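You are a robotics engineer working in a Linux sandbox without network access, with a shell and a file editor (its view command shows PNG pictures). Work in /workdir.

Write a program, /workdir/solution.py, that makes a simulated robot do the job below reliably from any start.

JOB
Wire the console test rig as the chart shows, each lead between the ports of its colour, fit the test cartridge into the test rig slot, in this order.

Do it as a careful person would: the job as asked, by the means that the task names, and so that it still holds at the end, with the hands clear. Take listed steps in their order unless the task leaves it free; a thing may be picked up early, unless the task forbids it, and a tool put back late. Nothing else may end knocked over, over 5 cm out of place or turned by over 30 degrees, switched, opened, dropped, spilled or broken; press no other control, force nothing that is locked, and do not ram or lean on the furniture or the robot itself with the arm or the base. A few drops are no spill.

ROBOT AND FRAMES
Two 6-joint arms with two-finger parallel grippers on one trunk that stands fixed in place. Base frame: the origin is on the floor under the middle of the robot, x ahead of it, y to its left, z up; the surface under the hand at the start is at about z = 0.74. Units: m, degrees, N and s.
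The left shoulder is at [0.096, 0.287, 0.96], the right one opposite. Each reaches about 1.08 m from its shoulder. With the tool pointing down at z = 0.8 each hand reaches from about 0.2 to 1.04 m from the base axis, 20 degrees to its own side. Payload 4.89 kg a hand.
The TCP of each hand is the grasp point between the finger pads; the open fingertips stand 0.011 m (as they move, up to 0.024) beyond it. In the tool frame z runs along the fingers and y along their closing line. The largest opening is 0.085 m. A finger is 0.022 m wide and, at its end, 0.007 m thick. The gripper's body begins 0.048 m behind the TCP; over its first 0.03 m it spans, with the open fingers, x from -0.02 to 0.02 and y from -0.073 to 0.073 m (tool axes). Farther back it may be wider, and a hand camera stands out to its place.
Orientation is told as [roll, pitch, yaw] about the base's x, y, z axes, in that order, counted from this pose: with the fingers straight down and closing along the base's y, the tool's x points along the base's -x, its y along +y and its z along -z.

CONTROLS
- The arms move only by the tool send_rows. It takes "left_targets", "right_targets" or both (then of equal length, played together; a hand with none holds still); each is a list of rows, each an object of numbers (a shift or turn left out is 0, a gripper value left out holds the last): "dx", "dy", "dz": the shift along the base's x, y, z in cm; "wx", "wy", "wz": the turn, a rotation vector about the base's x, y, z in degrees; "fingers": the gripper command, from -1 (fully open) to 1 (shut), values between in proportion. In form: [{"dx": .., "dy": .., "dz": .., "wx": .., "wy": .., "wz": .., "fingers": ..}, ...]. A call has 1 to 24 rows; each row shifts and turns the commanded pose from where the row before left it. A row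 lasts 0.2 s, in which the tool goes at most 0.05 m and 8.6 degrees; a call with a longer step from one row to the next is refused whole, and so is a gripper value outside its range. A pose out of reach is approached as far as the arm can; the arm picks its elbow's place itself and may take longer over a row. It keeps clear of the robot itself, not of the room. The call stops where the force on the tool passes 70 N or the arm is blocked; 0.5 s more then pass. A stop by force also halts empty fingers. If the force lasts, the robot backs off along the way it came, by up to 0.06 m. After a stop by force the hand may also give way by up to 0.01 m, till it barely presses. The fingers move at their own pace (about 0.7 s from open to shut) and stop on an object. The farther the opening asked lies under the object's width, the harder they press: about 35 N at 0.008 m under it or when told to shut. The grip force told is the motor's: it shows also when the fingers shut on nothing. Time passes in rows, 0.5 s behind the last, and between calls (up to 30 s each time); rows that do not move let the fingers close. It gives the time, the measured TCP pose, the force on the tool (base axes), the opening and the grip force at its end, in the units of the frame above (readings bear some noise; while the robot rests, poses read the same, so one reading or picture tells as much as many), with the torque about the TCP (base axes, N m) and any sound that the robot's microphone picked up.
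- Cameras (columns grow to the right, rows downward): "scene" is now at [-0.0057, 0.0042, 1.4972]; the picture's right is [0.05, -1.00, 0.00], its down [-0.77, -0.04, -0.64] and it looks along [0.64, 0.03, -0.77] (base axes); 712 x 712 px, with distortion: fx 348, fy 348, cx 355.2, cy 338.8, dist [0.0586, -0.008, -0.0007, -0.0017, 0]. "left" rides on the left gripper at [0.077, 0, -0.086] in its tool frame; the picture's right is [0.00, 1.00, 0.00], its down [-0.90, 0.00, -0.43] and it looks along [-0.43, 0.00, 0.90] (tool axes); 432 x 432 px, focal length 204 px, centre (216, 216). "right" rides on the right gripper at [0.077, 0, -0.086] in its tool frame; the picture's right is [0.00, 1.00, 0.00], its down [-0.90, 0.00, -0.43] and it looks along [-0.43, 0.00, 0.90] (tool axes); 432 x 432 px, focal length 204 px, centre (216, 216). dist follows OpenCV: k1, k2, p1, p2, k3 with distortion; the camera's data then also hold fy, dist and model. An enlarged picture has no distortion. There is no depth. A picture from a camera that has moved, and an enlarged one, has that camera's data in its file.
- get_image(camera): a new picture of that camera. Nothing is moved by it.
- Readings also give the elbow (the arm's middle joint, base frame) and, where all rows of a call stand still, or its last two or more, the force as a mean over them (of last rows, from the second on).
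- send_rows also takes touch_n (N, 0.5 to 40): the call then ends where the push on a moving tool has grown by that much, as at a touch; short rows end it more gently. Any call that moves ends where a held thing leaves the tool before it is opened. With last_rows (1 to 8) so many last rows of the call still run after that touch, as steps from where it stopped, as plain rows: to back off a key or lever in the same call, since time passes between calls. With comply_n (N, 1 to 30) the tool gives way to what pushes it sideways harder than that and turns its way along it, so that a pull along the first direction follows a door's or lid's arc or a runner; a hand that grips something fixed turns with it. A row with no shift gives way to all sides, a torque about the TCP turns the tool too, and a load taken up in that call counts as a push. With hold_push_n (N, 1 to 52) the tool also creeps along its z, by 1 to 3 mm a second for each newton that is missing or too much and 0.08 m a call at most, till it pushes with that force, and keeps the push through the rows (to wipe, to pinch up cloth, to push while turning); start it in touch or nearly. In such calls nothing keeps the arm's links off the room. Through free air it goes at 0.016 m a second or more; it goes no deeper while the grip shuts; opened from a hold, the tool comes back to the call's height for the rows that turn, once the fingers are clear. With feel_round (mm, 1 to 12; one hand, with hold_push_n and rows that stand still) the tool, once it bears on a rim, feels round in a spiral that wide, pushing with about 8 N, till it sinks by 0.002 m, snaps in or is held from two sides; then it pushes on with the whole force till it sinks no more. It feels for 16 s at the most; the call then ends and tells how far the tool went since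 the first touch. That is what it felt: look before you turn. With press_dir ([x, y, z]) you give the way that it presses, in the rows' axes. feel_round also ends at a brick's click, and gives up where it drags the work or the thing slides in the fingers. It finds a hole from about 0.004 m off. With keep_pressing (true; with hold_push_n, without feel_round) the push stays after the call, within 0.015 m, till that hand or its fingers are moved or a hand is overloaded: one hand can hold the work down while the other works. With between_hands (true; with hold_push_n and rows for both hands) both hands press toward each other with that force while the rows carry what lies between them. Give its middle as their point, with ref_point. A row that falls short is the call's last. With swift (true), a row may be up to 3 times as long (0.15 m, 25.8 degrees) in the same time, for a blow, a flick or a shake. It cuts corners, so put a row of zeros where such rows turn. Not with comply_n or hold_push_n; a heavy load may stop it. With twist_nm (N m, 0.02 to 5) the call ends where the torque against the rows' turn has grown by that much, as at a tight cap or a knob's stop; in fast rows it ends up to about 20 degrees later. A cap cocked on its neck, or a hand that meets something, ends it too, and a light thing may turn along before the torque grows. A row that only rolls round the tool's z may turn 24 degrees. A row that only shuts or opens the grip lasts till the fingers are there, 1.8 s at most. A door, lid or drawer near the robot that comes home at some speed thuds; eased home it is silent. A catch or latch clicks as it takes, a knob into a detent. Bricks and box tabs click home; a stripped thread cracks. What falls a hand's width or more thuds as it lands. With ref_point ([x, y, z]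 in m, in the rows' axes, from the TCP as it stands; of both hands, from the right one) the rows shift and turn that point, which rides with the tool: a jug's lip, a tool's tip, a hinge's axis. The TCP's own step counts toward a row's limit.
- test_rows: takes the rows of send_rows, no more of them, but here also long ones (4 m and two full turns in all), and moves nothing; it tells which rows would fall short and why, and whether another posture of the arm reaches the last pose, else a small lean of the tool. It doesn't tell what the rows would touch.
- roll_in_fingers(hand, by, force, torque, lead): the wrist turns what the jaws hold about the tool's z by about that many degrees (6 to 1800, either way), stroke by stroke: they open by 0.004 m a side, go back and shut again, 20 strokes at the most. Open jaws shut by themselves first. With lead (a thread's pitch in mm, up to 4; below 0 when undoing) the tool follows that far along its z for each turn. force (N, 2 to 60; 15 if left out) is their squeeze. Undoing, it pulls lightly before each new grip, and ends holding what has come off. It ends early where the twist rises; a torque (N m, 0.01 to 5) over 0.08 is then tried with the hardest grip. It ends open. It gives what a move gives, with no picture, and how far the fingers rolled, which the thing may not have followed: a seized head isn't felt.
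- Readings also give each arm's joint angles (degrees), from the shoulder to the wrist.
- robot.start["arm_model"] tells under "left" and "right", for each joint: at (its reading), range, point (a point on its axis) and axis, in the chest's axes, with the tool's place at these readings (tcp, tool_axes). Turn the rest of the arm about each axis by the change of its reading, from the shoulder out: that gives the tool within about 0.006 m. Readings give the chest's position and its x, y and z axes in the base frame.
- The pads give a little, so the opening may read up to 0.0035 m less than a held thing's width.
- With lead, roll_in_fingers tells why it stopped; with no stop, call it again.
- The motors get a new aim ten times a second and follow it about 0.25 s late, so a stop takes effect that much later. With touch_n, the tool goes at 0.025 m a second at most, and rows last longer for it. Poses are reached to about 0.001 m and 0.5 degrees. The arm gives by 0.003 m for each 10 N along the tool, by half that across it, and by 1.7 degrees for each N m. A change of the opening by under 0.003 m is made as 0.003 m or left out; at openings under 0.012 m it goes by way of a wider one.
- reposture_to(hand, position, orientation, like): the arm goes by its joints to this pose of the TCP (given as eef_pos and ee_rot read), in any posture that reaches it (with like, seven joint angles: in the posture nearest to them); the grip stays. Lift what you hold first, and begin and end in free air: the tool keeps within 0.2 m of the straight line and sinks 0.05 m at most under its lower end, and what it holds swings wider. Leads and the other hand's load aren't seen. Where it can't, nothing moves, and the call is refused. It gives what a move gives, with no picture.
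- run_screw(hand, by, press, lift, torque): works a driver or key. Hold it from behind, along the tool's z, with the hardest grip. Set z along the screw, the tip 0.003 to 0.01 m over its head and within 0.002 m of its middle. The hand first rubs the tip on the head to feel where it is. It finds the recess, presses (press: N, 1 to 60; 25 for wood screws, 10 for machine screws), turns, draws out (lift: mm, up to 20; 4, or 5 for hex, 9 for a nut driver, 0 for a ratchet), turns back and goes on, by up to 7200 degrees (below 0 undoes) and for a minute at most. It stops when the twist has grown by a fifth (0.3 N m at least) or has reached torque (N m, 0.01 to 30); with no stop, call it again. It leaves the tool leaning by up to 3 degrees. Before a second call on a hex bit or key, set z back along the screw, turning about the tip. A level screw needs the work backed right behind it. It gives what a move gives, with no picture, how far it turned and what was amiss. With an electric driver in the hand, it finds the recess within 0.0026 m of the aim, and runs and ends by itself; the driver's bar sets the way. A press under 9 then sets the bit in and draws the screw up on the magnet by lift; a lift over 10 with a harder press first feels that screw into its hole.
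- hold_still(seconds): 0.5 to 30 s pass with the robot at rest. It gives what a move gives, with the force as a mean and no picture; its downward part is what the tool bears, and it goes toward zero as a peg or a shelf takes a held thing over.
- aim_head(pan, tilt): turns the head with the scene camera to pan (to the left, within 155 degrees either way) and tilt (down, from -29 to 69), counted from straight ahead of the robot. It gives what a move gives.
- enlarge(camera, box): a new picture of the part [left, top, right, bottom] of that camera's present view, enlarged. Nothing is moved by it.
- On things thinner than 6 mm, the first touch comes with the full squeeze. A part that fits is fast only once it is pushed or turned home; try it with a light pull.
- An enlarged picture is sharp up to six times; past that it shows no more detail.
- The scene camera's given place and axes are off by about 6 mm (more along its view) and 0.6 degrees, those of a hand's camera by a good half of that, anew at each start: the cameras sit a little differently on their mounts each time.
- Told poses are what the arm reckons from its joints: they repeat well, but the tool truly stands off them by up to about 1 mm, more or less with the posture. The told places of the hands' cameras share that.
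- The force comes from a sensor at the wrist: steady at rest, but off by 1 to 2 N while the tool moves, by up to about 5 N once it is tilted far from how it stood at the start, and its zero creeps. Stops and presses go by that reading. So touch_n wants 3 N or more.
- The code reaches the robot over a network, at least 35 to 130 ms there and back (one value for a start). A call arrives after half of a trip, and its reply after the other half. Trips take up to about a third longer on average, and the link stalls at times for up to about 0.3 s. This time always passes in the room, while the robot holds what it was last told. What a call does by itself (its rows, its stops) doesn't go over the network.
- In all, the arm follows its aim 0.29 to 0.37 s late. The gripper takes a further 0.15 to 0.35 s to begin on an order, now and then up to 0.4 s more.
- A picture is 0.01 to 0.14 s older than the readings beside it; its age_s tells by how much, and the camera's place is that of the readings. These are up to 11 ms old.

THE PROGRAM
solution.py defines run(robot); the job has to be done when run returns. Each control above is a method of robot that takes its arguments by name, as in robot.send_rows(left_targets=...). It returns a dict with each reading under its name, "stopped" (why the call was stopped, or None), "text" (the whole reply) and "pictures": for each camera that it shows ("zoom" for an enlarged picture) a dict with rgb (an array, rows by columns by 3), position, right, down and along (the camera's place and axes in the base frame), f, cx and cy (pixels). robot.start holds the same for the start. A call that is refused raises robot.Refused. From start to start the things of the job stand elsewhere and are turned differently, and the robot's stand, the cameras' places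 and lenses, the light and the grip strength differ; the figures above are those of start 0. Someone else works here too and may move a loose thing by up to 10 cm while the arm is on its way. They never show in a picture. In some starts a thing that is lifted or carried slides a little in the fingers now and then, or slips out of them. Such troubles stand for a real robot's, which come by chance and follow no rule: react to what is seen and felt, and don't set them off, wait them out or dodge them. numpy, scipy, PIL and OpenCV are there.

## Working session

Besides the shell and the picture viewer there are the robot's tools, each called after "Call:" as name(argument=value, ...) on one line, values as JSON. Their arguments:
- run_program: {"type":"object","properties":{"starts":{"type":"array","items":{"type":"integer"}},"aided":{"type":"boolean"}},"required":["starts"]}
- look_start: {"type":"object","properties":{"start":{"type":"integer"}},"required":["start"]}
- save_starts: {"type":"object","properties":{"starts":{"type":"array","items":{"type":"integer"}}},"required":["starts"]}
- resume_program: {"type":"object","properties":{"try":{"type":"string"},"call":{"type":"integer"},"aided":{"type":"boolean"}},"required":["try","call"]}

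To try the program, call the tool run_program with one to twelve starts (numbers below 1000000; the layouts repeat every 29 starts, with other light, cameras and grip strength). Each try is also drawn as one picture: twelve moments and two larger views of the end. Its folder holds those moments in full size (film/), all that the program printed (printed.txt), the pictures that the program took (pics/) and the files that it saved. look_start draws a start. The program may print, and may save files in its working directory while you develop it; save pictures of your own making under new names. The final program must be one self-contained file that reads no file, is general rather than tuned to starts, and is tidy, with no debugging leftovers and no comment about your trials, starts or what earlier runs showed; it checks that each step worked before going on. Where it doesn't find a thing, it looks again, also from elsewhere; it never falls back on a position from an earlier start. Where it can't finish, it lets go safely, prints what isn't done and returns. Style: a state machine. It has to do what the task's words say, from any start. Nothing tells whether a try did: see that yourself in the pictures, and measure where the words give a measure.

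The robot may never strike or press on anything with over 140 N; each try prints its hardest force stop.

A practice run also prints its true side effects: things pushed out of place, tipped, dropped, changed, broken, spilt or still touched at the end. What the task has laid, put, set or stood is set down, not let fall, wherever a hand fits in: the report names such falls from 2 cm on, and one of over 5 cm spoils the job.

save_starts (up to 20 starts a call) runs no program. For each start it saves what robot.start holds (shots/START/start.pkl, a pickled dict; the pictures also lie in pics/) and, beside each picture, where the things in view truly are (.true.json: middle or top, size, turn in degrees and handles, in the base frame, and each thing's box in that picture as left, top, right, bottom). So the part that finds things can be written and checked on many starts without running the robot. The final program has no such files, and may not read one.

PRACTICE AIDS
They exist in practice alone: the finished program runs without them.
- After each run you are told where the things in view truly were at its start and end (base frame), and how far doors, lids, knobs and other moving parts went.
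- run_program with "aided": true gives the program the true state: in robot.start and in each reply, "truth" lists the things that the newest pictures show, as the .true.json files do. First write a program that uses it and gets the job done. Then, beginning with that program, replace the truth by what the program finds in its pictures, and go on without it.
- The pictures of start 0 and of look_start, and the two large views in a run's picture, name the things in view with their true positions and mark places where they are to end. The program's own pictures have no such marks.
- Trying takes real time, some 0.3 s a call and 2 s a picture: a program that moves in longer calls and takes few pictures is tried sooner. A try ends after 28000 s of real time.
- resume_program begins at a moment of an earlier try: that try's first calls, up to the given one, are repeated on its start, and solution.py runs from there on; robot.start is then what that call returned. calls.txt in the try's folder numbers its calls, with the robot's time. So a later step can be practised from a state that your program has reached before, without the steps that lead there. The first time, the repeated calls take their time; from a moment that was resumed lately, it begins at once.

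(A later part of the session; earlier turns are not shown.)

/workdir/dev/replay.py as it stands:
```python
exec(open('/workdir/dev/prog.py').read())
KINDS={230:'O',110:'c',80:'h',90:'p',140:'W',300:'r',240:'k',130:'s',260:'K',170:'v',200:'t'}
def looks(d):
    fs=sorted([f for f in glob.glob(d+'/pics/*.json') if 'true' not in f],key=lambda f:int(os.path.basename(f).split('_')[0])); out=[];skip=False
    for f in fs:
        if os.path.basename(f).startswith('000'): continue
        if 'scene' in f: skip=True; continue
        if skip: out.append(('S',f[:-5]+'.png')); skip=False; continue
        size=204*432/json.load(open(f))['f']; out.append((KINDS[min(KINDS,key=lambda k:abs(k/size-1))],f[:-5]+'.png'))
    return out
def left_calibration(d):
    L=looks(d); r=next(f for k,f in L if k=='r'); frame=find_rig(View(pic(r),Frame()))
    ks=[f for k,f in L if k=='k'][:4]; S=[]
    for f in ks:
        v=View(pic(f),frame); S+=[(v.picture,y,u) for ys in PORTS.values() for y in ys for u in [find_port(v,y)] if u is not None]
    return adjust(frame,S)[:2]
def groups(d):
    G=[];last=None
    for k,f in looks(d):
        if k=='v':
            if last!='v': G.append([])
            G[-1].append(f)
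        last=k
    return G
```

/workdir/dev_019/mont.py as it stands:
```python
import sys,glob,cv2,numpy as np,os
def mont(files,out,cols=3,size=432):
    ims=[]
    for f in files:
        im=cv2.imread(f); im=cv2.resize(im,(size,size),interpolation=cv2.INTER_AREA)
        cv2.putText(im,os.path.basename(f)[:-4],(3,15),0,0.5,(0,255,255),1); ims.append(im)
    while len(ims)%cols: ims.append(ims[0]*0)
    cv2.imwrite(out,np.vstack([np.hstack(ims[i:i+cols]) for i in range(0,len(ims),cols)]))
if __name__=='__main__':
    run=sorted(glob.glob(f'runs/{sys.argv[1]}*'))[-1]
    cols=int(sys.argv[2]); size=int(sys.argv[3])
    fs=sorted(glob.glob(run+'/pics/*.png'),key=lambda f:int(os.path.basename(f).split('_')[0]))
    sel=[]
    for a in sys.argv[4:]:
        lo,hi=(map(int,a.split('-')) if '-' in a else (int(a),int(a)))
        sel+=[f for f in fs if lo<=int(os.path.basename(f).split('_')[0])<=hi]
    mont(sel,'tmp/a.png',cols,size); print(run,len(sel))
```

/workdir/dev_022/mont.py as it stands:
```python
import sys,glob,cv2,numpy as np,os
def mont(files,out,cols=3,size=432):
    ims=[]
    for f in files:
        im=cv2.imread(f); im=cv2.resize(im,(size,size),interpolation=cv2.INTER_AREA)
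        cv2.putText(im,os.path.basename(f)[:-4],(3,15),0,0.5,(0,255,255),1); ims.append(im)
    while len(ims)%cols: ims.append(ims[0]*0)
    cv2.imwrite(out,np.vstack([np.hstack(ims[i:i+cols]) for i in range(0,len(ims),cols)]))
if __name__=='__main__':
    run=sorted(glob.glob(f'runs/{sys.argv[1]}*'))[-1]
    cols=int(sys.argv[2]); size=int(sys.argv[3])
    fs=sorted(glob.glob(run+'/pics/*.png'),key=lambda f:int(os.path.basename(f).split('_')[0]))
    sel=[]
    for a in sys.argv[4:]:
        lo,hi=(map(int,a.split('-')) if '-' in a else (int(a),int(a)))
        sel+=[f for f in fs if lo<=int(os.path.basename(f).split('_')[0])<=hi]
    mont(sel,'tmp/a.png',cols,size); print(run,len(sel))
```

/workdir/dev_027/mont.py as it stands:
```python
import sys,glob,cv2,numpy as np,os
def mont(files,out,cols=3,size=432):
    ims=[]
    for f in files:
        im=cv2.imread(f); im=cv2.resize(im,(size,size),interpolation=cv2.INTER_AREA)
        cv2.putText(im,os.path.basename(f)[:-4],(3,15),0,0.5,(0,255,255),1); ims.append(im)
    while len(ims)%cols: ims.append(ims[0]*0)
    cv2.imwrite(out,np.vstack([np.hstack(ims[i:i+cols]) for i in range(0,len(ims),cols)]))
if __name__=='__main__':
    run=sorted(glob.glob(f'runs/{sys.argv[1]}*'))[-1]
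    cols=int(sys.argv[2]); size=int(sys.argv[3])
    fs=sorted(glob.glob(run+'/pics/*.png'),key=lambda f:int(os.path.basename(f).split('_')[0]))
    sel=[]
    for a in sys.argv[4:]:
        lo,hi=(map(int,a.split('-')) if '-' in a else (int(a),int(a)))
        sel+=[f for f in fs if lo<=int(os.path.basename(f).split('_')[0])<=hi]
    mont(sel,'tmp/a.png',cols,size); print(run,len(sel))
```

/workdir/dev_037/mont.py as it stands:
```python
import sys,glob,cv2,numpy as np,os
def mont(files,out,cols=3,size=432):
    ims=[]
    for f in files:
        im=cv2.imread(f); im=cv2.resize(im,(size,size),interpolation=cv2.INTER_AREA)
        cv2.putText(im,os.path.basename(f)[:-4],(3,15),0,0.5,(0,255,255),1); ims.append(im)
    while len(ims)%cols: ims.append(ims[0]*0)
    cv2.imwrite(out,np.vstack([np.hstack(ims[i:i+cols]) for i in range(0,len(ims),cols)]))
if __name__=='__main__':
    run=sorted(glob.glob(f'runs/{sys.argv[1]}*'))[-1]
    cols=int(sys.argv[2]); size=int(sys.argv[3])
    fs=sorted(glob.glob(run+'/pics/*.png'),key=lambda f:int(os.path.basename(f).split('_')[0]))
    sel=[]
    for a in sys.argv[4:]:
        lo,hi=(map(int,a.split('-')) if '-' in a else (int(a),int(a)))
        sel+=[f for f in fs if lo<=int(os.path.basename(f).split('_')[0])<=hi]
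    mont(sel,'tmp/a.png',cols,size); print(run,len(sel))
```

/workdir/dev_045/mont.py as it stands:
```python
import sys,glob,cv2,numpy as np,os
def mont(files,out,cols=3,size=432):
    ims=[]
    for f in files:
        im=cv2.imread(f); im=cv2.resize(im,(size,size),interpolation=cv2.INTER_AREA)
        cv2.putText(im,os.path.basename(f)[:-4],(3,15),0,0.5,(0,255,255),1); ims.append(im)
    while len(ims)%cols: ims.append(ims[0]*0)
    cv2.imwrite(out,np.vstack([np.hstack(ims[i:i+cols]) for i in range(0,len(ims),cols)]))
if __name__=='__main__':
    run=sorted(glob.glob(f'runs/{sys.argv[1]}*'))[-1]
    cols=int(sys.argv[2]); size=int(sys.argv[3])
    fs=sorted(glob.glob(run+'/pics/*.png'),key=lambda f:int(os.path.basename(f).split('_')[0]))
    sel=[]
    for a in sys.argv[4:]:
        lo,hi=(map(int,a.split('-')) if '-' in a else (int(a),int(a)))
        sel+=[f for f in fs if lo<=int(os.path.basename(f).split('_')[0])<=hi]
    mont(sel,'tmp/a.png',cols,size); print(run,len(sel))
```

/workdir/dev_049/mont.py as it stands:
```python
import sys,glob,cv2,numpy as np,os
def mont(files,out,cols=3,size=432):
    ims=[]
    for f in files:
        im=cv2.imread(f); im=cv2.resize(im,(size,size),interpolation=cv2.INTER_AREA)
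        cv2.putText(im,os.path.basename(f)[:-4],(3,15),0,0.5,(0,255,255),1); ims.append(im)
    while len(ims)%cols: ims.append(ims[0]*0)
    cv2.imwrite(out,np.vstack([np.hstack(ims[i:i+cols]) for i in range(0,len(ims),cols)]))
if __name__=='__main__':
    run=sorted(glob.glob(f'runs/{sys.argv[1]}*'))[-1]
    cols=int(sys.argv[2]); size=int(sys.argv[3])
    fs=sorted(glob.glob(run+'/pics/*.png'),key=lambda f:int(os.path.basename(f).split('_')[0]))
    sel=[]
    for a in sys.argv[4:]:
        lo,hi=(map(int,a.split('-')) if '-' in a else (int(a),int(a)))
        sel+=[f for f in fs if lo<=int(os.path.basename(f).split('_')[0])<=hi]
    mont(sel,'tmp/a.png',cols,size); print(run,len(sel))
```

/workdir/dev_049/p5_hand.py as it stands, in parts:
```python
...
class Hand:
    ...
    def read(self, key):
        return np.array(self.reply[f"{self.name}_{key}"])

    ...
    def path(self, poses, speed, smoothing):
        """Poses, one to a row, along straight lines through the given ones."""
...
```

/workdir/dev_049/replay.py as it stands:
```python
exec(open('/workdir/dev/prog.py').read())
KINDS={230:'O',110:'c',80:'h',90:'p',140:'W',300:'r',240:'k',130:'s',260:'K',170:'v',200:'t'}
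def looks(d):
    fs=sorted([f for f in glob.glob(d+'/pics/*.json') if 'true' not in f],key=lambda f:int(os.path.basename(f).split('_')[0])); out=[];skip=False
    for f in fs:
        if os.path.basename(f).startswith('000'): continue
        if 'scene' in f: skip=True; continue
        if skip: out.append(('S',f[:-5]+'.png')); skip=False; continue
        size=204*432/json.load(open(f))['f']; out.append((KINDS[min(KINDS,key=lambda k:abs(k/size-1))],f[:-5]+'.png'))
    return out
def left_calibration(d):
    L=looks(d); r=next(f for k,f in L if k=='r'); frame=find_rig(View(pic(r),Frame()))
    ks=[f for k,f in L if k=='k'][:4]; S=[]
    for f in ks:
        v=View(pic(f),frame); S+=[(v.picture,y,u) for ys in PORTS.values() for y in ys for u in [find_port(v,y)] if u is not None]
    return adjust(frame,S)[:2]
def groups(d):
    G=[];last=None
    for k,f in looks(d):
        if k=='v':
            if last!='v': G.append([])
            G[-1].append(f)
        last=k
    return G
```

```bash
cd /workdir && sed -n 1270,1692p solution.py
```

```text
            yield plan
            farther = plan.way_on(self.lead.colour)
            if farther is not None:
                yield self.look_down(farther)

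    def find_plug(self):
        """Look down on the lead till a loose plug is found, and choose the one to take."""
        lead = self.lead
        for plan in self.search_plans():
            plugs = [plug for plug in plan.plugs(lead.colour) if plug.score > SURE]
            if plugs:
                break
        else:
            return self.lay_anew()
        lead.place = plugs[0].front
        plugs = [plug for plug in plugs if self.hold_for(plug)]
        self.plug = max(plugs, key=lambda plug: self.ease(plug, plan), default=None)
        self.footing = self.plug and plan.footing(self.plug, lead.colour)
        if not lead.seated and self.give_way(plan):
            return self.choose_lead
        was_moved = len(lead.layings) > 2 if lead.seated else lead.cord_grips > 0
        is_last_resort = was_moved or lead.turns > CHOOSY_TURNS
        is_promising = self.plug and lead.tries_at(self.plug) < 2 and (self.footing or is_last_resort)
        return self.sight_plug if is_promising else self.lay_anew()

    def lay_anew(self):
        """No plug can be taken where it lies: move the lead by its seated plug, or else by its cord."""
        if not self.lead.seated:
            return self.take_cord
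        self.port = self.lead.seated[0]
        return self.unplug

    def port_poses(self):
        """Poses that the hand needs to put the lead's second plug in; none for the first."""
        if not self.lead.seated:
            return []
        y = self.lead.free_ports[0]
        return [Hold.usual(15.0).pose(port_at(y)), Pose(point(LANE_X, y, HOVER_Z), 80.0, 10.0)]

    def give_way(self, plan):
        """Put the lead behind a less hindered loose lead that is in its way. False if there is none."""
        lead, on_top = self.lead, plan.lead_across(self.lead.colour)
        hindrance = bool(on_top) + (10 * self.footing[0] if self.footing else 2)
        lead.hindrance = max(lead.hindrance, hindrance)
        near = np.linalg.norm(plan.places - lead.place, axis=-1) < 0.04
        for other in self.leads:
            is_far = other.place is not None and np.linalg.norm(other.place - lead.place) > 0.35
            if other.seated or is_far:
                continue
            in_the_way = other.colour == on_top or (not self.footing and plan.pieces(other.colour)[near].sum() > 100)
            if in_the_way and other.hindrance < hindrance:
                self.leads.remove(other)
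                self.leads.insert(self.leads.index(lead), other)
                return True
        return False

    def hold_for(self, plug, least_pitch=None):
        """The most upright hold with which the hand can take a plug, or None."""
        if least_pitch is None:
            least_pitch = self.lead.least_pitch + max(plug.pitch, 0.0)
        for pitch in np.arange(least_pitch, min(BENCH_LEAN, PORT_LEAN + plug.pitch), 5.0):
            pose = self.grasp_pose(plug, Hold.usual(pitch))
            if all(self.hand.reaches(pose.shifted(z * Z)) for z in (0.0, 0.05)) and self.has_room(pose):
                return Hold.usual(pitch)
        return None

    def has_room(self, pose):
        """Whether the gripper stands clear of the rig and of the seated plugs."""
        return pose.clearance((*RIG, *(SEATED_PLUGS[y] for lead in self.leads for y in lead.seated))) > 0.003

    def grasp_pose(self, plug, hold):
        return self.hand.within_wrist_range(hold.pose(point(*plug.front[:2], LYING_Z), plug.yaw))

    def ease(self, plug, plan):
        """Untried plugs with room beside them are the easiest to take, then those nearer a free port."""
        back, opening = plan.footing(plug, self.lead.colour) or (0.06, 0.0)
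        return ((opening - back) / 2 - 0.03 * self.lead.tries_at(plug)
                - 0.0003 * self.hold_for(plug).level - 0.01 * abs(plug.front[1] - self.lead.free_ports[0]))

    def sight_plug(self):
        """Stand the hand over the plug and measure it from close by."""
        hand, colour = self.hand, self.lead.colour
        self.lead.reached.append(self.plug.front)
        hand.travel(self.grasp_pose(self.plug, self.hold_for(self.plug)).shifted(0.05 * Z))
        view = hand.look(self.plug.at(-0.012), 110)
        plug = fit_on_bench(self.plug, colour, view)
        self.plug = plug
        return self.take_plug if plug and self.hold_for(plug) else self.choose_lead

    def take_plug(self):
        """Stand the fingers on the bench beside the plug and grip it.

        Where something lies too near, they come down farther back and slide forward.
        """
        hand, plug = self.hand, self.plug
        pose = self.grasp_pose(plug, self.hold_for(plug))
        back, opening = self.footing or (0.0, NARROW_OPENING)
        if not self.has_room(pose.shifted(-back * turn(plug.yaw)[:, 0])):
            back, opening = 0.0, NARROW_OPENING
        landing = pose.shifted(-back * turn(plug.yaw)[:, 0])
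        if not hand.touch_down(landing, opening):
            return self.let_go
        if back:
            gliding_z = max(hand.actual.position[2], pose.position[2]) + 0.0005
            hand.move(landing.at_least(gliding_z))
            hand.grip(NARROW_OPENING + 0.001)
            hand.move(pose.at_least(gliding_z), speed=0.015, touch_n=10)
        hand.grip(0.0)
        self.hold = Hold.of(plug, hand.actual)
        self.hold.front[1] = 0.0
        self.pushes = 0
        if not self.holds_plug():
            return self.let_go
        return self.raise_plug if self.lead.seated else self.lay_lead

    def raise_plug(self):
        """Lift the second plug of a lead over the seated ones."""
        self.port = self.lead.free_ports[0]
        self.trail = np.sign(self.lead.seated[0] - self.port)
        self.hand.shift((HOVER_Z + 0.015 - self.hold.plug(self.hand.pose).front[2]) * Z, speed=0.12)
        return self.check_hold

    def holds_plug(self):
        return PLUG_GRIP[0] < self.hand.width < PLUG_GRIP[1]

    def put_down(self):
        """Set down on the bench whatever the fingers hold, and let go, even if the way down is barred."""
        hand = self.hand
        try:
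            if 0.002 < hand.width < PLUG_GRIP[1] and hand.pose.position[2] > BOARD_Z + FINGERTIP:
                y = self.lead.seated[0] - 0.2 * self.trail if self.lead.seated else hand.pose.position[1]
                pitch = min(self.hold.level, BENCH_LEAN - 5.0)
                pose = pose_with(self.hold.front, point(LANE_X, y, LYING_Z), -60 * self.trail, pitch)
                hand.move(pose.at_least(hand.pose.position[2]), pose.shifted(0.02 * Z), speed=0.12)
                hand.move(pose.shifted(0.005 * Z), pose.shifted(-0.003 * Z), speed=0.012, touch_n=4)
        finally:
            self.lead.place = point(*hand.pose.position[:2], LYING_Z)
            self.let_go()
        return self.choose_lead

    def let_go(self):
        """Open the fingers and draw them clear."""
        self.hand.grip(WIDE_OPENING)
        self.hold = None
        self.hand.shift(0.05 * Z - 0.01 * X, speed=0.08)
        return self.choose_lead

    # ---- laying a lead

    def choose_port(self):
        """Choose the first plug's port, and the side on which the free plug lands clear of wired leads."""
        wired = [PORTS[lead.colour] for lead in self.leads if not lead.free_ports]

        def cost(choice):
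            port, trail = choice
            landing = port + trail * LANDING
            room = min([max(landing - left, right - landing) for left, right in wired] + [0.045])
            has_to_cross = (sum(PORTS[self.lead.colour]) - 2 * port) * trail < 0
            reached = (self.hand.reaches(self.hold.pose(port_at(port)))
                       and self.hand.reaches(Pose(point(LANE_X, port + 0.05 * trail, HOVER_Z), -80.0 * trail, 10.0))
                       and self.hand.reaches(self.hanging(LANE_X, landing)))
            return (-max(room, 0.0) + 0.01 * has_to_cross - 0.005 * trail + (not reached)
                    + 0.006 * self.lead.layings.count(choice))

        self.port, self.trail = min(product(self.lead.free_ports, (1, -1)), key=cost)
        self.lead.layings.append((self.port, self.trail))

    def hanging(self, x, y, z=HANG_Z):
        """A pose in which the held plug is at y and z, and the rest of its lead hangs down at x."""
        for nose_up in np.arange(0.0, 60.0 - self.hold.level, 5.0):
            pose = self.hold.pose(point(x + OVERHANG * np.cos(np.radians(nose_up)) ** 2, y, z), 0.0, nose_up)
            if self.hand.reaches(pose):
                break
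        return pose

    def lift_lead(self):
        """Lift the held lead clear of the bench, and of the board if it lies beside that. Gives its y."""
        hand = self.hand
        x, y, _ = self.hold.plug(hand.pose).at(-0.1)
        if x > BOARD[0][0] - 0.1 and abs(y) > BOARD[1][1] - 0.1:
            y = np.sign(y) * max(abs(y), BOARD[1][1] + 0.06)
        hand.move(hand.pose.shifted(0.05 * Z), self.hanging(x, y), speed=0.16, smoothing=5)
        return y

    def lay_lead(self):
        """Lift the lead clear, carry it round the board and draw its free end along the lane."""
        hand = self.hand
        self.choose_port()
        y = self.lift_lead()
        lane = LANE_X - (0.025, 0.045, 0.01)[(len(self.lead.layings) - 1) % 3]
        laying = [self.hanging(lane, self.port + self.trail * beside, z)
                  for beside, z in ((0.31, HANG_Z), (0.30, 1.02), (0.21, 0.98), (0.12, 0.91))]
        if self.holds_plug():
            hand.move(self.hanging(lane, y), laying[0], smoothing=5)
        if not self.holds_plug():
            return self.recover
        self.lead.place = point(LANE_X - 0.02, self.port + LANDING * self.trail, LYING_Z)
        hand.move(*laying[1:], speed=0.1, smoothing=3)
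        return self.check_hold

    def take_cord(self):
        """Look for a free stretch of the loose lead's cord, and grip that."""
        lead = self.lead
        lead.cord_grips += 1
        if lead.cord_grips > 3:
            return self.fail(f"no {lead.colour} plug could be found and taken")
        for plan in self.search_plans():
            holds = [(stretch, self.hold_for(stretch, 0.0)) for stretch in plan.stretches(lead.colour)]
            holds = [(stretch, hold) for stretch, hold in holds if hold]
            if holds:
                break
        else:
            return self.choose_lead
        stretch, self.hold = min(holds, key=lambda pair: pair[1].level)
        hand, pose = self.hand, self.grasp_pose(stretch, self.hold)
        hand.travel(pose.shifted(0.05 * Z))
        if not hand.touch_down(pose, WIDE_OPENING):
            return self.let_go
        hand.grip(0.0)
        return self.spread_lead if hand.width > 0.001 else self.let_go

    def spread_lead(self):
        """Lift the lead by its cord and lay it out beside the rig, held aslant so that its plugs land apart."""
        hand = self.hand
        beside, yaw = (BOARD[1][1] + 0.065) * hand.side, 70.0 * hand.side
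        y = self.lift_lead()
        carrying = [Pose(point(x, beside, HANG_Z), yaw) for x in (LANE_X, 0.04)]
        laying = [Pose(point(x, beside, z), yaw)
                  for x, z in ((0.04, 0.95), (-0.04, 0.85), (-0.11, BENCH_Z + FINGERTIP + 0.012))]
        hand.move(self.hanging(LANE_X, y), *carrying, smoothing=5)
        hand.move(*laying, speed=0.1, smoothing=3)
        self.put_down()
        self.lead.place = point(0.04, beside, LYING_Z)
        return self.choose_lead

    def recover(self):
        """The plug has left the fingers: look for it where it fell."""
        if not self.lead.seated:
            self.lead.place = point(*self.hand.pose.position[:2], LYING_Z) - 0.04 * X
        self.hand.move(self.hand.pose.at_least(TRAVEL_Z), opening=WIDE_OPENING)
        self.hold = None
        return self.choose_lead

    # ---- putting a plug in

    def check_hold(self):
        """Point the plug along the lane, where the bench is behind it, and see how it sits."""
        hand, colour = self.hand, self.lead.colour
        place = point(LANE_X, self.port + 0.03 * self.trail, HOVER_Z)
        pitch = np.clip(self.hold.level - 15.0, 10.0, 25.0)
        hand.move(pose_with(self.hold.front, place, -80.0 * self.trail, pitch), speed=0.12)
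        if not self.holds_plug():
            return self.recover
        guess = self.hold.plug(hand.actual)
        view = hand.look(guess.at(-0.015), 80)
        fits = fit_ends(guess, colour, view), fit_plug(guess, colour, view, (0.003, 0.001, 1.0))[0]
        likely = [fit for fit in fits if abs(fit.pitch - guess.pitch) < MOST_PIVOT]
        plug = next((fit for fit in likely if support(fit, colour, view) >= 0), None)
        if plug:
            self.hold = Hold.of(plug, hand.actual)
        elif self.lead.turns < CHOOSY_TURNS:
            return self.put_down
        can_go_in = self.hold.level < PORT_LEAN and self.hold.pose(port_at(self.port)).clearance() > 0.001
        return self.sight_port if can_go_in else self.put_down

    def sight_port(self):
        """See the port from close by, for the rig may have shifted. If cords hide it, go by the slot."""
        hand, port = self.hand, port_at(self.port)
        for side, higher in ((1, 0.0), (-1, 0.0), (1, 0.07)):
            beside = point(-0.045, self.port + 0.06 * side * self.trail, HOVER_Z + higher)
            hand.move(pose_with(self.hold.front, beside, 0.0, 20.0), speed=0.12)
            view = hand.look(port, 90)
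            pixel = find_port(view, self.port)
            if pixel is not None:
                hand.set_frame(hand.frame.then(Frame(view.at_height(pixel, PORT_Z) - port)))
                return self.push_plug
        if self.port in self.hidden:
            return self.push_plug
        self.hidden.add(self.port)
        self.put_down()
        return self.choose_lead if self.sight_slot() else self.survey

    def push_plug(self):
        """Push the plug home: straight at first, and after a miss by feel. Then try it with a light pull."""
        hand = self.hand
        port, pin = port_at(self.port), PIN_LENGTH[self.lead.colour]
        nose_up = (1.0, 4.0, 8.0)[self.pushes]
        tip = self.hold.front + pin * tool_axes(0.0, self.hold.level)[0]

        def tip_at(x):
            return pose_with(tip, port + x * X, 0.0, self.hold.level + nose_up)

        before = tip_at(-0.012)
        hand.move(before.shifted((HOVER_Z - PORT_Z) * Z), before, speed=0.08)
        hand.settle()
        hand.move(tip_at(-0.003), speed=0.03)
        if not self.holds_plug():
            return self.recover
        hand.sounds = ""
        if self.pushes:
            hand.feel_in(X, 24)
        else:
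            hand.move(tip_at(pin + 0.012), speed=0.008, touch_n=22)
        if hand.is_fast(-X):
            hand.press_home(X)
            self.lead.seated.append(self.port)
            return self.let_go
        hand.shift(-(pin + 0.012) * X, speed=0.03)
        hand.shift((HOVER_Z - PORT_Z) * Z, speed=0.08)
        self.pushes += 1
        return self.check_hold if self.pushes < 3 else self.put_down

    def unplug(self):
        """Draw the plug out of its port, to put it in anew."""
        lead = self.lead
        self.hold, self.pushes = Hold.usual(lead.least_pitch), 0
        pose = self.hold.pose(port_at(self.port))
        self.use(self.hand_for(pose))
        hand = self.hand
        hand.travel(pose.shifted(0.03 * Z), opening=WIDE_OPENING)
        hand.move(pose, touch_n=5)
        hand.grip(0.0)
        is_hindered = hand.actual.position[2] > pose.position[2] + 0.005 or hand.width > PLUG_GRIP[1]
        if is_hindered:
            return self.let_go
        lead.seated.remove(self.port)
        if not self.holds_plug():
            return self.recover
        hand.shift(-(PIN_LENGTH[lead.colour] + 0.02) * X, speed=0.02)
        return self.raise_plug if lead.seated else self.lay_lead

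    def check_wiring(self):
        """Look down on the plugs, and put in anew any that stands out or shows its pin."""
        self.doubts = []
        for middle in sorted((0.25, 0.10, -0.07, -0.23), key=lambda y: -y * self.hand.side):
            place = port_at(middle) - 0.03 * X
            self.use(self.hand_for(Pose(port_at(middle) + 0.18 * Z)))
            self.hand.travel(self.hand.viewpoint(place, 0.26))
            view = self.hand.look(place, 140)
            plugs = [(lead, y, gap_at_port(y, lead.colour, view))
                     for lead in self.leads for y in lead.seated if abs(y - middle) < 0.07]
            least = np.clip(min(gap for _, _, gap in plugs), 0.0, 0.005)
            for lead, y in ((lead, y) for lead, y, gap in plugs if gap > least + 0.004 or shows_pin(y, view)):
                if self.redone.count(y) < 2:
                    self.lead, self.port, lead.place = lead, y, point(LANE_X, y, LYING_Z)
                    self.redone.append(y)
                    return self.unplug
                self.doubts.append(lead.colour)
        return self.find_cartridge

    # ---- the cartridge

    def cartridge_places(self):
        """Places at which to look for the cartridge, the likeliest first."""
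        yield self.cartridge_place
        self.use(None)
        view = self.scene_view(point(0.0, 0.25, PORT_Z), 300)
        pixels = cartridge_pixels(view)
        if pixels is not None:
            yield view.at_height(pixels.mean(axis=0), PORT_Z)
        for x, y in ((0.08, 0.50), (0.12, 0.28), (0.12, 0.05), (-0.10, 0.10), (-0.10, 0.40)):
            yield point(x, y, PORT_Z)

    def find_cartridge(self):
        """Measure the slot, then look down on likely places till the cartridge is seen."""
        self.cartridge_turns += 1
        if self.cartridge_turns > MAX_TURNS:
            return self.fail("the cartridge could not be fitted")
        hand = self.hands[0]
        self.use(hand)
        self.sight_slot()
        for place in self.cartridge_places():
            self.use(hand)
            hand.travel(hand.overview(place, 0.28), opening=MAX_OPENING)
            view = hand.look(place, 260)
            pixels = cartridge_pixels(view)
            if pixels is not None:
                self.cartridge_place = view.at_height(pixels.mean(axis=0), 0.81)
                return self.sight_cartridge
        return self.find_cartridge if self.cartridge_turns < 3 else self.fail("the cartridge was not found")

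    def sight_cartridge(self):
        """Look at the cartridge from above and from its sides, till its pose and its label are seen."""
        hand, place = self.hand, self.cartridge_place
        views, self.cartridge = [], None
        for yaw, pitch in ((0, 0), (90, 35), (0, 35), (-90, 35), (-150, 30), (150, 30)):
            pose = hand.viewpoint(place, 0.22, yaw, pitch)
            if not hand.reaches(pose) or pose.clearance(WIRED_RIG, MAX_OPENING) < 0.02:
                continue
            hand.travel(pose)
            view = hand.look(place, 170)
            if cartridge_pixels(view) is not None:
                views.append(view)
                self.cartridge = fit_cartridge(views) if len(views) > 1 else None
            if self.cartridge:
                place = self.cartridge.middle
                if self.cartridge.label_seen:
                    break
        self.cartridge_place = place
        return self.take_cartridge if self.cartridge else self.find_cartridge

    def standing_pose(self, grasp):
        """A pose in which the hand can stand the cartridge on the free spot, or None."""
        for yaw in (0, -45, 45, -90, 90, -135, 135):
            pose = grasp.standing(FREE_SPOT, yaw)
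            poses = pose, pose.backed_off(0.05), pose.at_least(TRAVEL_Z)
            if all(map(self.hand.reaches, poses)) and pose.clearance(WIRED_RIG, grasp.opening) > 0.006:
                return pose
        return None

    def take_cartridge(self):
        """Grip the cartridge by its top if it stands upright; else so that it can be turned."""
        hand = self.hand
        grasp = next(filter(self.standing_pose, grasps(self.cartridge, hand)), None)
        if not grasp:
            return self.fail("the fingers can't get at the cartridge")
        hand.travel(grasp.pose.backed_off(0.05), opening=grasp.opening)
        if not self.cartridge.shows_in(hand.look(self.cartridge.middle, 200)):
            return self.find_cartridge
        hand.settle()
        if not hand.move(grasp.pose, touch_n=4):
            hand.move(hand.pose.backed_off(0.002))
        hand.grip(0.0)
```

```bash
cd /workdir && md5sum solution.py solution_049.py && sed -n 76,92p runs/051_start799/calls.txt && cat > solution.py <<'EOF'
def run(robot):
    print(robot.start["text"][:900])
EOF
```

```text
3cc4e8eb65b9a38b9276f61c7469403a  solution.py
3cc4e8eb65b9a38b9276f61c7469403a  solution_049.py
76 139.6 s send_rows
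77 140.9 s send_rows
78 142.5 s send_rows
79 145.2 s send_rows
80 145.3 s enlarge
81 147.5 s send_rows
82 147.6 s enlarge
83 151.1 s send_rows
84 151.2 s get_image
85 151.2 s enlarge
86 151.6 s get_image
87 151.7 s enlarge
88 152.1 s get_image
89 152.2 s enlarge
90 157.2 s send_rows
91 157.3 s enlarge
92 162.0 s send_rows
```

Call:
resume_program(try="051_start799", call=60)

```text
start 799: the program ran to its end; ended at 104 s after 0 calls; force stops 0; side effects: none; picture: runs/052_start799/film.png
truly, at the start (base frame, m): patch lead middle [0.63, 0.471, 0.743]; power plug middle [0.721, 0.5, 0.746], turned -85.0 degrees; power plug middle [0.725, 0.458, 0.746], turned -85.0 degrees; patch lead middle [0.606, 0.551, 0.743]; phono plug middle [0.698, 0.572, 0.746], turned -90.0 degrees; phono plug middle [0.698, 0.53, 0.746], turned -90.0 degrees; patch lead middle [0.912, 0.33, 0.743]; phono plug middle [0.986, 0.39, 0.746], turned -64.0 degrees; phono plug middle [1.004, 0.352, 0.746], turned -64.0 degrees; patch lead middle [0.612, -0.544, 0.743]; phono plug middle [0.707, -0.534, 0.746], turned -96.0 degrees; phono plug middle [0.702, -0.576, 0.746], turned -96.0 degrees; patch lead middle [0.689, -0.592, 0.744]; monitor plug middle [0.778, -0.562, 0.746], turned -76.0 degrees; monitor plug middle [0.788, -0.603, 0.746], turned -76.0 degrees; test cartridge middle [0.746, 0.391, 0.785], turned -1.0 degrees
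truly, at the end (base frame, m): patch lead middle [0.63, 0.471, 0.743]; power plug middle [0.721, 0.5, 0.746], turned -85.0 degrees; power plug middle [0.725, 0.458, 0.746], turned -85.0 degrees; patch lead middle [0.606, 0.551, 0.743]; phono plug middle [0.698, 0.572, 0.746], turned -90.0 degrees; phono plug middle [0.698, 0.53, 0.746], turned -90.0 degrees; patch lead middle [0.912, 0.33, 0.743]; phono plug middle [0.986, 0.39, 0.746], turned -64.0 degrees; phono plug middle [1.004, 0.352, 0.746], turned -64.0 degrees; patch lead middle [0.612, -0.544, 0.743]; phono plug middle [0.707, -0.534, 0.746], turned -96.0 degrees; phono plug middle [0.702, -0.576, 0.746], turned -96.0 degrees; patch lead middle [0.659, -0.17, 0.754]; monitor plug middle [0.698, -0.285, 0.784], turned -91.0 degrees; monitor plug middle [0.664, -0.008, 0.746], turned -6.0 degrees; test cartridge middle [0.746, 0.391, 0.785], turned -1.0 degrees
time_s: 104.1
left_eef_pos: [0.4196, 0.5493, 1.1202]
left_ee_rot: [-0.1, -0.1, 0.1]
left_force: [0.6, -0.3, -0.4]
left_ft_torque: [0.01, 0.08, 0.0]
left_gripper_width: 0.024
left_grip_force: 0.1
left_joint angles: [-40.4, -18.4, 0.0, 108.6, 90.1, 89.9, -40.3]
left_elbow: [-0.038, 0.3281, 1.363]
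right_eef_pos: [0.6888, -0.2849, 0.8335]
right_ee_rot: [-0.2, -15.0, -0.5]
right_force: [1.1, -0.4, 0.1]
right_ft_torque: [0.05, 0.18, 0.04]
right_gripper_width: 0.024
right_grip_force: 0.1
right_joint angles: [0.2, 29.1, 0.0, 108.7, 152.8, 90.4, 0.8]
right_elbow: [0.266, -0.4121, 1.331]
right joints allow a turn about the tool's z of: [170.0, -170.0]
chest position: [-0.0, -0.0, 0.9601]
chest axes: [[1.0, 0.0, 0.0], [0.0, 1.0, 0.0], [0.0, 0.0, 1.0]]
head pan, tilt: [-1.0, 50.9]
```

Call:
resume_program(try="051_start799", call=62)

```text
start 799: the program ran to its end; ended at 108 s after 0 calls; force stops 0; side effects: rig blue lead a is still touched; picture: runs/053_start799/film.png
truly, at the start (base frame, m): patch lead middle [0.63, 0.471, 0.743]; power plug middle [0.721, 0.5, 0.746], turned -85.0 degrees; power plug middle [0.725, 0.458, 0.746], turned -85.0 degrees; patch lead middle [0.606, 0.551, 0.743]; phono plug middle [0.698, 0.572, 0.746], turned -90.0 degrees; phono plug middle [0.698, 0.53, 0.746], turned -90.0 degrees; patch lead middle [0.912, 0.33, 0.743]; phono plug middle [0.986, 0.39, 0.746], turned -64.0 degrees; phono plug middle [1.004, 0.352, 0.746], turned -64.0 degrees; patch lead middle [0.612, -0.544, 0.743]; phono plug middle [0.707, -0.534, 0.746], turned -96.0 degrees; phono plug middle [0.702, -0.576, 0.746], turned -96.0 degrees; patch lead middle [0.689, -0.592, 0.744]; monitor plug middle [0.778, -0.562, 0.746], turned -76.0 degrees; monitor plug middle [0.788, -0.603, 0.746], turned -76.0 degrees; test cartridge middle [0.746, 0.391, 0.785], turned -1.0 degrees
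truly, at the end (base frame, m): patch lead middle [0.63, 0.471, 0.743]; power plug middle [0.721, 0.5, 0.746], turned -85.0 degrees; power plug middle [0.725, 0.458, 0.746], turned -85.0 degrees; patch lead middle [0.606, 0.551, 0.743]; phono plug middle [0.698, 0.572, 0.746], turned -90.0 degrees; phono plug middle [0.698, 0.53, 0.746], turned -90.0 degrees; patch lead middle [0.912, 0.33, 0.743]; phono plug middle [0.986, 0.39, 0.746], turned -64.0 degrees; phono plug middle [1.004, 0.352, 0.746], turned -64.0 degrees; patch lead middle [0.612, -0.544, 0.743]; phono plug middle [0.707, -0.534, 0.746], turned -96.0 degrees; phono plug middle [0.702, -0.576, 0.746], turned -96.0 degrees; patch lead middle [0.659, -0.17, 0.754]; monitor plug middle [0.698, -0.285, 0.784], turned -91.0 degrees; monitor plug middle [0.664, -0.008, 0.746], turned -6.0 degrees; test cartridge middle [0.746, 0.391, 0.785], turned -1.0 degrees
time_s: 107.7
left_eef_pos: [0.4196, 0.5492, 1.1202]
left_ee_rot: [-0.1, -0.1, 0.1]
left_force: [0.5, -0.6, -0.2]
left_mean force: [0.6, -0.37, -0.25]
left_ft_torque: [0.07, 0.06, 0.0]
left_gripper_width: 0.024
left_grip_force: 0.0
left_joint angles: [-40.4, -18.4, 0.0, 108.6, 90.1, 89.9, -40.3]
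left_elbow: [-0.038, 0.3282, 1.3631]
right_eef_pos: [0.6893, -0.285, 0.8033]
right_ee_rot: [-0.3, -15.0, -0.6]
right_force: [0.6, -1.2, 0.6]
right_mean force: [0.61, -0.49, 0.63]
right_ft_torque: [0.0, 0.16, 0.0]
right_gripper_width: 0.0124
right_grip_force: 35.9
right_joint angles: [0.3, 32.4, 0.0, 109.3, 156.7, 90.5, 0.8]
right_elbow: [0.2879, -0.412, 1.3191]
right joints allow a turn about the tool's z of: [170.0, -170.0]
chest position: [-0.0, -0.0, 0.9601]
chest axes: [[1.0, 0.0, 0.0], [0.0, 1.0, 0.0], [0.0, 0.0, 1.0]]
head pan, tilt: [-1.0, 50.9]
```

Call:
resume_program(try="051_start799", call=313)

```text
start 799: the program ran to its end; ended at 566 s after 0 calls; force stops 0; side effects: rig cartridge is still touched; picture: runs/054_start799/film.png
truly, at the start (base frame, m): patch lead middle [0.63, 0.471, 0.743]; power plug middle [0.721, 0.5, 0.746], turned -85.0 degrees; power plug middle [0.725, 0.458, 0.746], turned -85.0 degrees; patch lead middle [0.606, 0.551, 0.743]; phono plug middle [0.698, 0.572, 0.746], turned -90.0 degrees; phono plug middle [0.698, 0.53, 0.746], turned -90.0 degrees; patch lead middle [0.912, 0.33, 0.743]; phono plug middle [0.986, 0.39, 0.746], turned -64.0 degrees; phono plug middle [1.004, 0.352, 0.746], turned -64.0 degrees; patch lead middle [0.612, -0.544, 0.743]; phono plug middle [0.707, -0.534, 0.746], turned -96.0 degrees; phono plug middle [0.702, -0.576, 0.746], turned -96.0 degrees; patch lead middle [0.689, -0.592, 0.744]; monitor plug middle [0.778, -0.562, 0.746], turned -76.0 degrees; monitor plug middle [0.788, -0.603, 0.746], turned -76.0 degrees; test cartridge middle [0.746, 0.391, 0.785], turned -1.0 degrees
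truly, at the end (base frame, m): patch lead middle [0.66, 0.319, 0.756]; power plug middle [0.701, 0.205, 0.783], turned -90.0 degrees; power plug middle [0.666, 0.478, 0.746], turned -13.0 degrees; patch lead middle [0.622, -0.034, 0.762]; phono plug middle [0.699, 0.054, 0.784], turned -90.0 degrees; phono plug middle [0.697, -0.118, 0.784], turned -91.0 degrees; patch lead middle [0.652, 0.059, 0.769]; phono plug middle [0.698, -0.028, 0.784], turned -91.0 degrees; phono plug middle [0.7, 0.145, 0.784], turned -90.0 degrees; patch lead middle [0.608, 0.021, 0.761]; phono plug middle [0.698, -0.073, 0.784], turned -92.0 degrees; phono plug middle [0.636, 0.16, 0.747], turned 157.0 degrees; patch lead middle [0.659, -0.209, 0.762]; monitor plug middle [0.698, -0.285, 0.784], turned -91.0 degrees; monitor plug middle [0.699, -0.172, 0.784], turned -91.0 degrees; test cartridge middle [0.764, 0.265, 0.882], turned -91.0 degrees
truly, parts that move: door lever turns from 0 (shut) to 40 (open) degrees: -0 at the start, -0 to -0 on the way, -0 at the end
time_s: 565.6
left_eef_pos: [0.7638, 0.259, 0.9237]
left_ee_rot: [0.1, 0.0, -90.8]
left_force: [0.5, -0.2, -0.4]
left_ft_torque: [-0.01, 0.05, -0.02]
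left_gripper_width: 0.0121
left_grip_force: 35.8
left_joint angles: [2.2, 35.0, 0.0, 76.3, 111.4, 90.0, -88.6]
left_elbow: [0.303, 0.4042, 1.3081]
right_eef_pos: [0.4242, -0.5507, 1.1317]
right_ee_rot: [0.0, 0.1, 0.2]
right_force: [0.2, 0.2, -0.7]
right_ft_torque: [-0.02, 0.04, 0.03]
right_gripper_width: 0.024
right_grip_force: 0.0
right_joint angles: [-39.9, -17.6, 0.0, 106.3, 88.7, 90.1, -40.1]
right_elbow: [-0.0341, -0.3318, 1.365]
left joints allow a turn about the tool's z of: [80.0, -260.0]
chest position: [-0.0, -0.0, 0.9601]
chest axes: [[1.0, -0.0001, 0.0], [0.0001, 1.0, 0.0], [0.0, 0.0, 1.0]]
head pan, tilt: [-1.0, 50.9]
```

```bash
cd /workdir && cp solution_049.py solution.py && md5sum solution.py
```

```text
3cc4e8eb65b9a38b9276f61c7469403a  solution.py
```

```bash
cd /workdir && md5sum solution.py && sed -n 323,340p runs/051_start799/calls.txt | tr '\n' ';'; echo; cat > tmp/l.py <<'EOF'
import sys,os
exec(open('/workdir/dev/replay.py').read())
for d in sys.argv[1:]:
    print(d,' '.join(k+os.path.basename(f)[:3] for k,f in looks('/workdir/runs/'+d)))
EOF
python3 tmp/l.py 050_start788 051_start821 050_start783 051_start812
```

```text
3cc4e8eb65b9a38b9276f61c7469403a  solution.py
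323 567.9 s enlarge;324 571.8 s send_rows;325 571.8 s enlarge;326 572.8 s send_rows;327 575.5 s send_rows;328 577.3 s send_rows;329 582.8 s send_rows;330 584.9 s send_rows;331 585.9 s send_rows;332 586.8 s send_rows;333 591.7 s send_rows;334 593.7 s send_rows;335 595.7 s send_rows;336 597.0 s send_rows;337 598.8 s send_rows;338 602.2 s send_rows;339 602.2 s enlarge;340 605.8 s send_rows;
050_start788 S004 r006 k009 k011 k014 k016 r022 k024 k026 k029 k031 S036 S038 S040 O042 O045 c047 h059 p062 O074 c077 h085 p088 h099 p101 O114 c116 h127 p129 O140 c143 h150 p153 O165 c167 h178 p180 O191 c193 h201 p203 O214 c216 h226 p229 O239 c242 h249 p251 O262 c264 O266 c268 h278 p280 O291 c293 h301 p303 W313 W315 W318 W320 W322 K324 v326 v328 t330 s345
051_start821 S004 r006 k009 k011 k014 k016 r022 k024 k026 k029 k031 S036 S038 S040 O043 c045 h057 p060 O072 c075 h083 p086 O099 O101 c103 h114 p117 O128 c131 h139 p141 O152 c154 h165 p167 O179 c181 h188 p191 O203 c205 h215 p217 O228 c230 h241 O248 c250 h257 p259 O271 c273 h283 p286 O296 c298 h306 p308 W319 W321 W323 W325 W327 K329 v331 v333 t335 s352
050_start783 S004 r006 k009 k011 k014 k016 r022 k024 k026 k029 k031 S036 S038 S040 O042 c045 h057 p059 O072 c075 h083 p086 O099 c101 h113 p115 O127 c129 h137 p140 O152 c155 h165 p167 O179 h189 p191 O202 c204 h212 p214 O226 c228 h238 p241 O251 S255 S257 S259 O261 h271 p273 O284 S287 S289 S291 O293 c295 h302 p304 O315 c317 h327 p329 O340 c342 h349 p351 W362 W364 W366 W369 W372 K374 v376 v379 t381 s397
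051_start812 S005 r007 k010 k012 k015 k017 r023 k025 k027 k030 k032 S037 S039 S041 O044 c046 h058 p061 O073 c076 h084 p087 O100 c102 h113 p116 O127 c130 h137 p140 O152 c155 h165 p167 O179 c181 h188 p191 O203 c205 h215 p217 O228 S231 S233 S235 O237 h247 p249 O260 S263 S265 S267 O269 c271 h278 p281 O291 c293 h303 p305 O316 c318 h325 p328 W338 W340 W342 W346 W349 K351 v353 v355 t357 s373
```

```bash
cd /workdir && python3 dev/mont.py 050_start788 4 330 262-268 && cp tmp/a.png tmp/c1.png; python3 dev/mont.py 051_start821 4 330 228-248 && cp tmp/a.png tmp/c2.png; python3 -c "
import cv2,numpy as np
cv2.imwrite('tmp/c.png',np.vstack([cv2.imread('tmp/c1.png'),cv2.imread('tmp/c2.png')]))"; sed -n 196,222p runs/051_start821/calls.txt | tr '\n' ';'
```

```text
runs/050_start788 4
runs/051_start821 4
196 339.0 s send_rows;197 339.0 s enlarge;198 340.3 s send_rows;199 341.2 s send_rows;200 343.6 s send_rows;201 344.4 s send_rows;202 345.7 s send_rows;203 348.6 s send_rows;204 349.9 s send_rows;205 351.4 s send_rows;206 353.4 s send_rows;207 353.5 s enlarge;208 355.5 s send_rows;209 358.1 s send_rows;210 359.4 s send_rows;211 360.9 s send_rows;212 364.1 s send_rows;213 364.2 s enlarge;214 367.7 s send_rows;215 367.8 s enlarge;216 369.0 s send_rows;217 369.9 s send_rows;218 372.2 s send_rows;219 373.7 s send_rows;220 375.2 s send_rows;221 376.5 s send_rows;222 376.6 s enlarge;
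```

View /workdir/tmp/c.png

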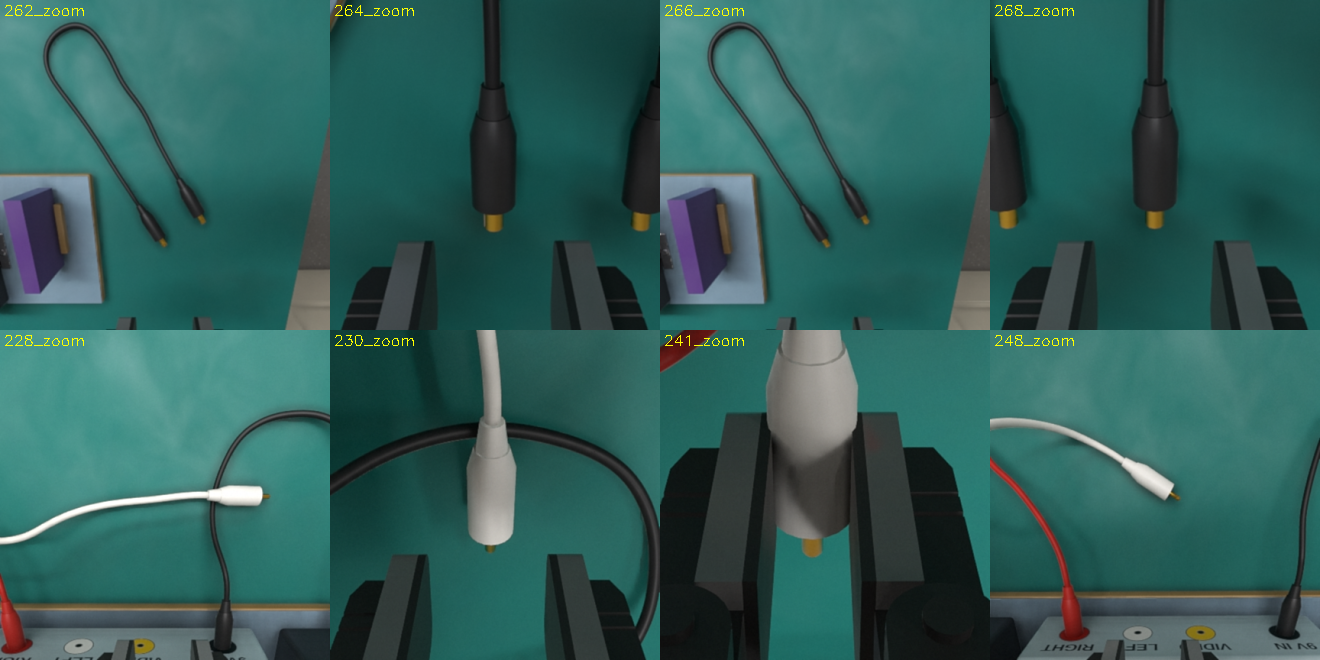

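```bash
cd /workdir && cmp solution.py runs/051_start823/solution.py && cmp solution.py runs/049_start766/solution.py && python3 -c "import ast;ast.parse(open('solution.py').read());print('final program in place')" && grep -n "^import\|^from" solution.py
```

```text
final program in place
11:from dataclasses import dataclass, field
12:from functools import cache, cached_property
13:from itertools import combinations, product
15:import cv2
16:import numpy as np
17:from scipy.optimize import least_squares, minimize
18:from scipy.spatial.transform import Rotation
```

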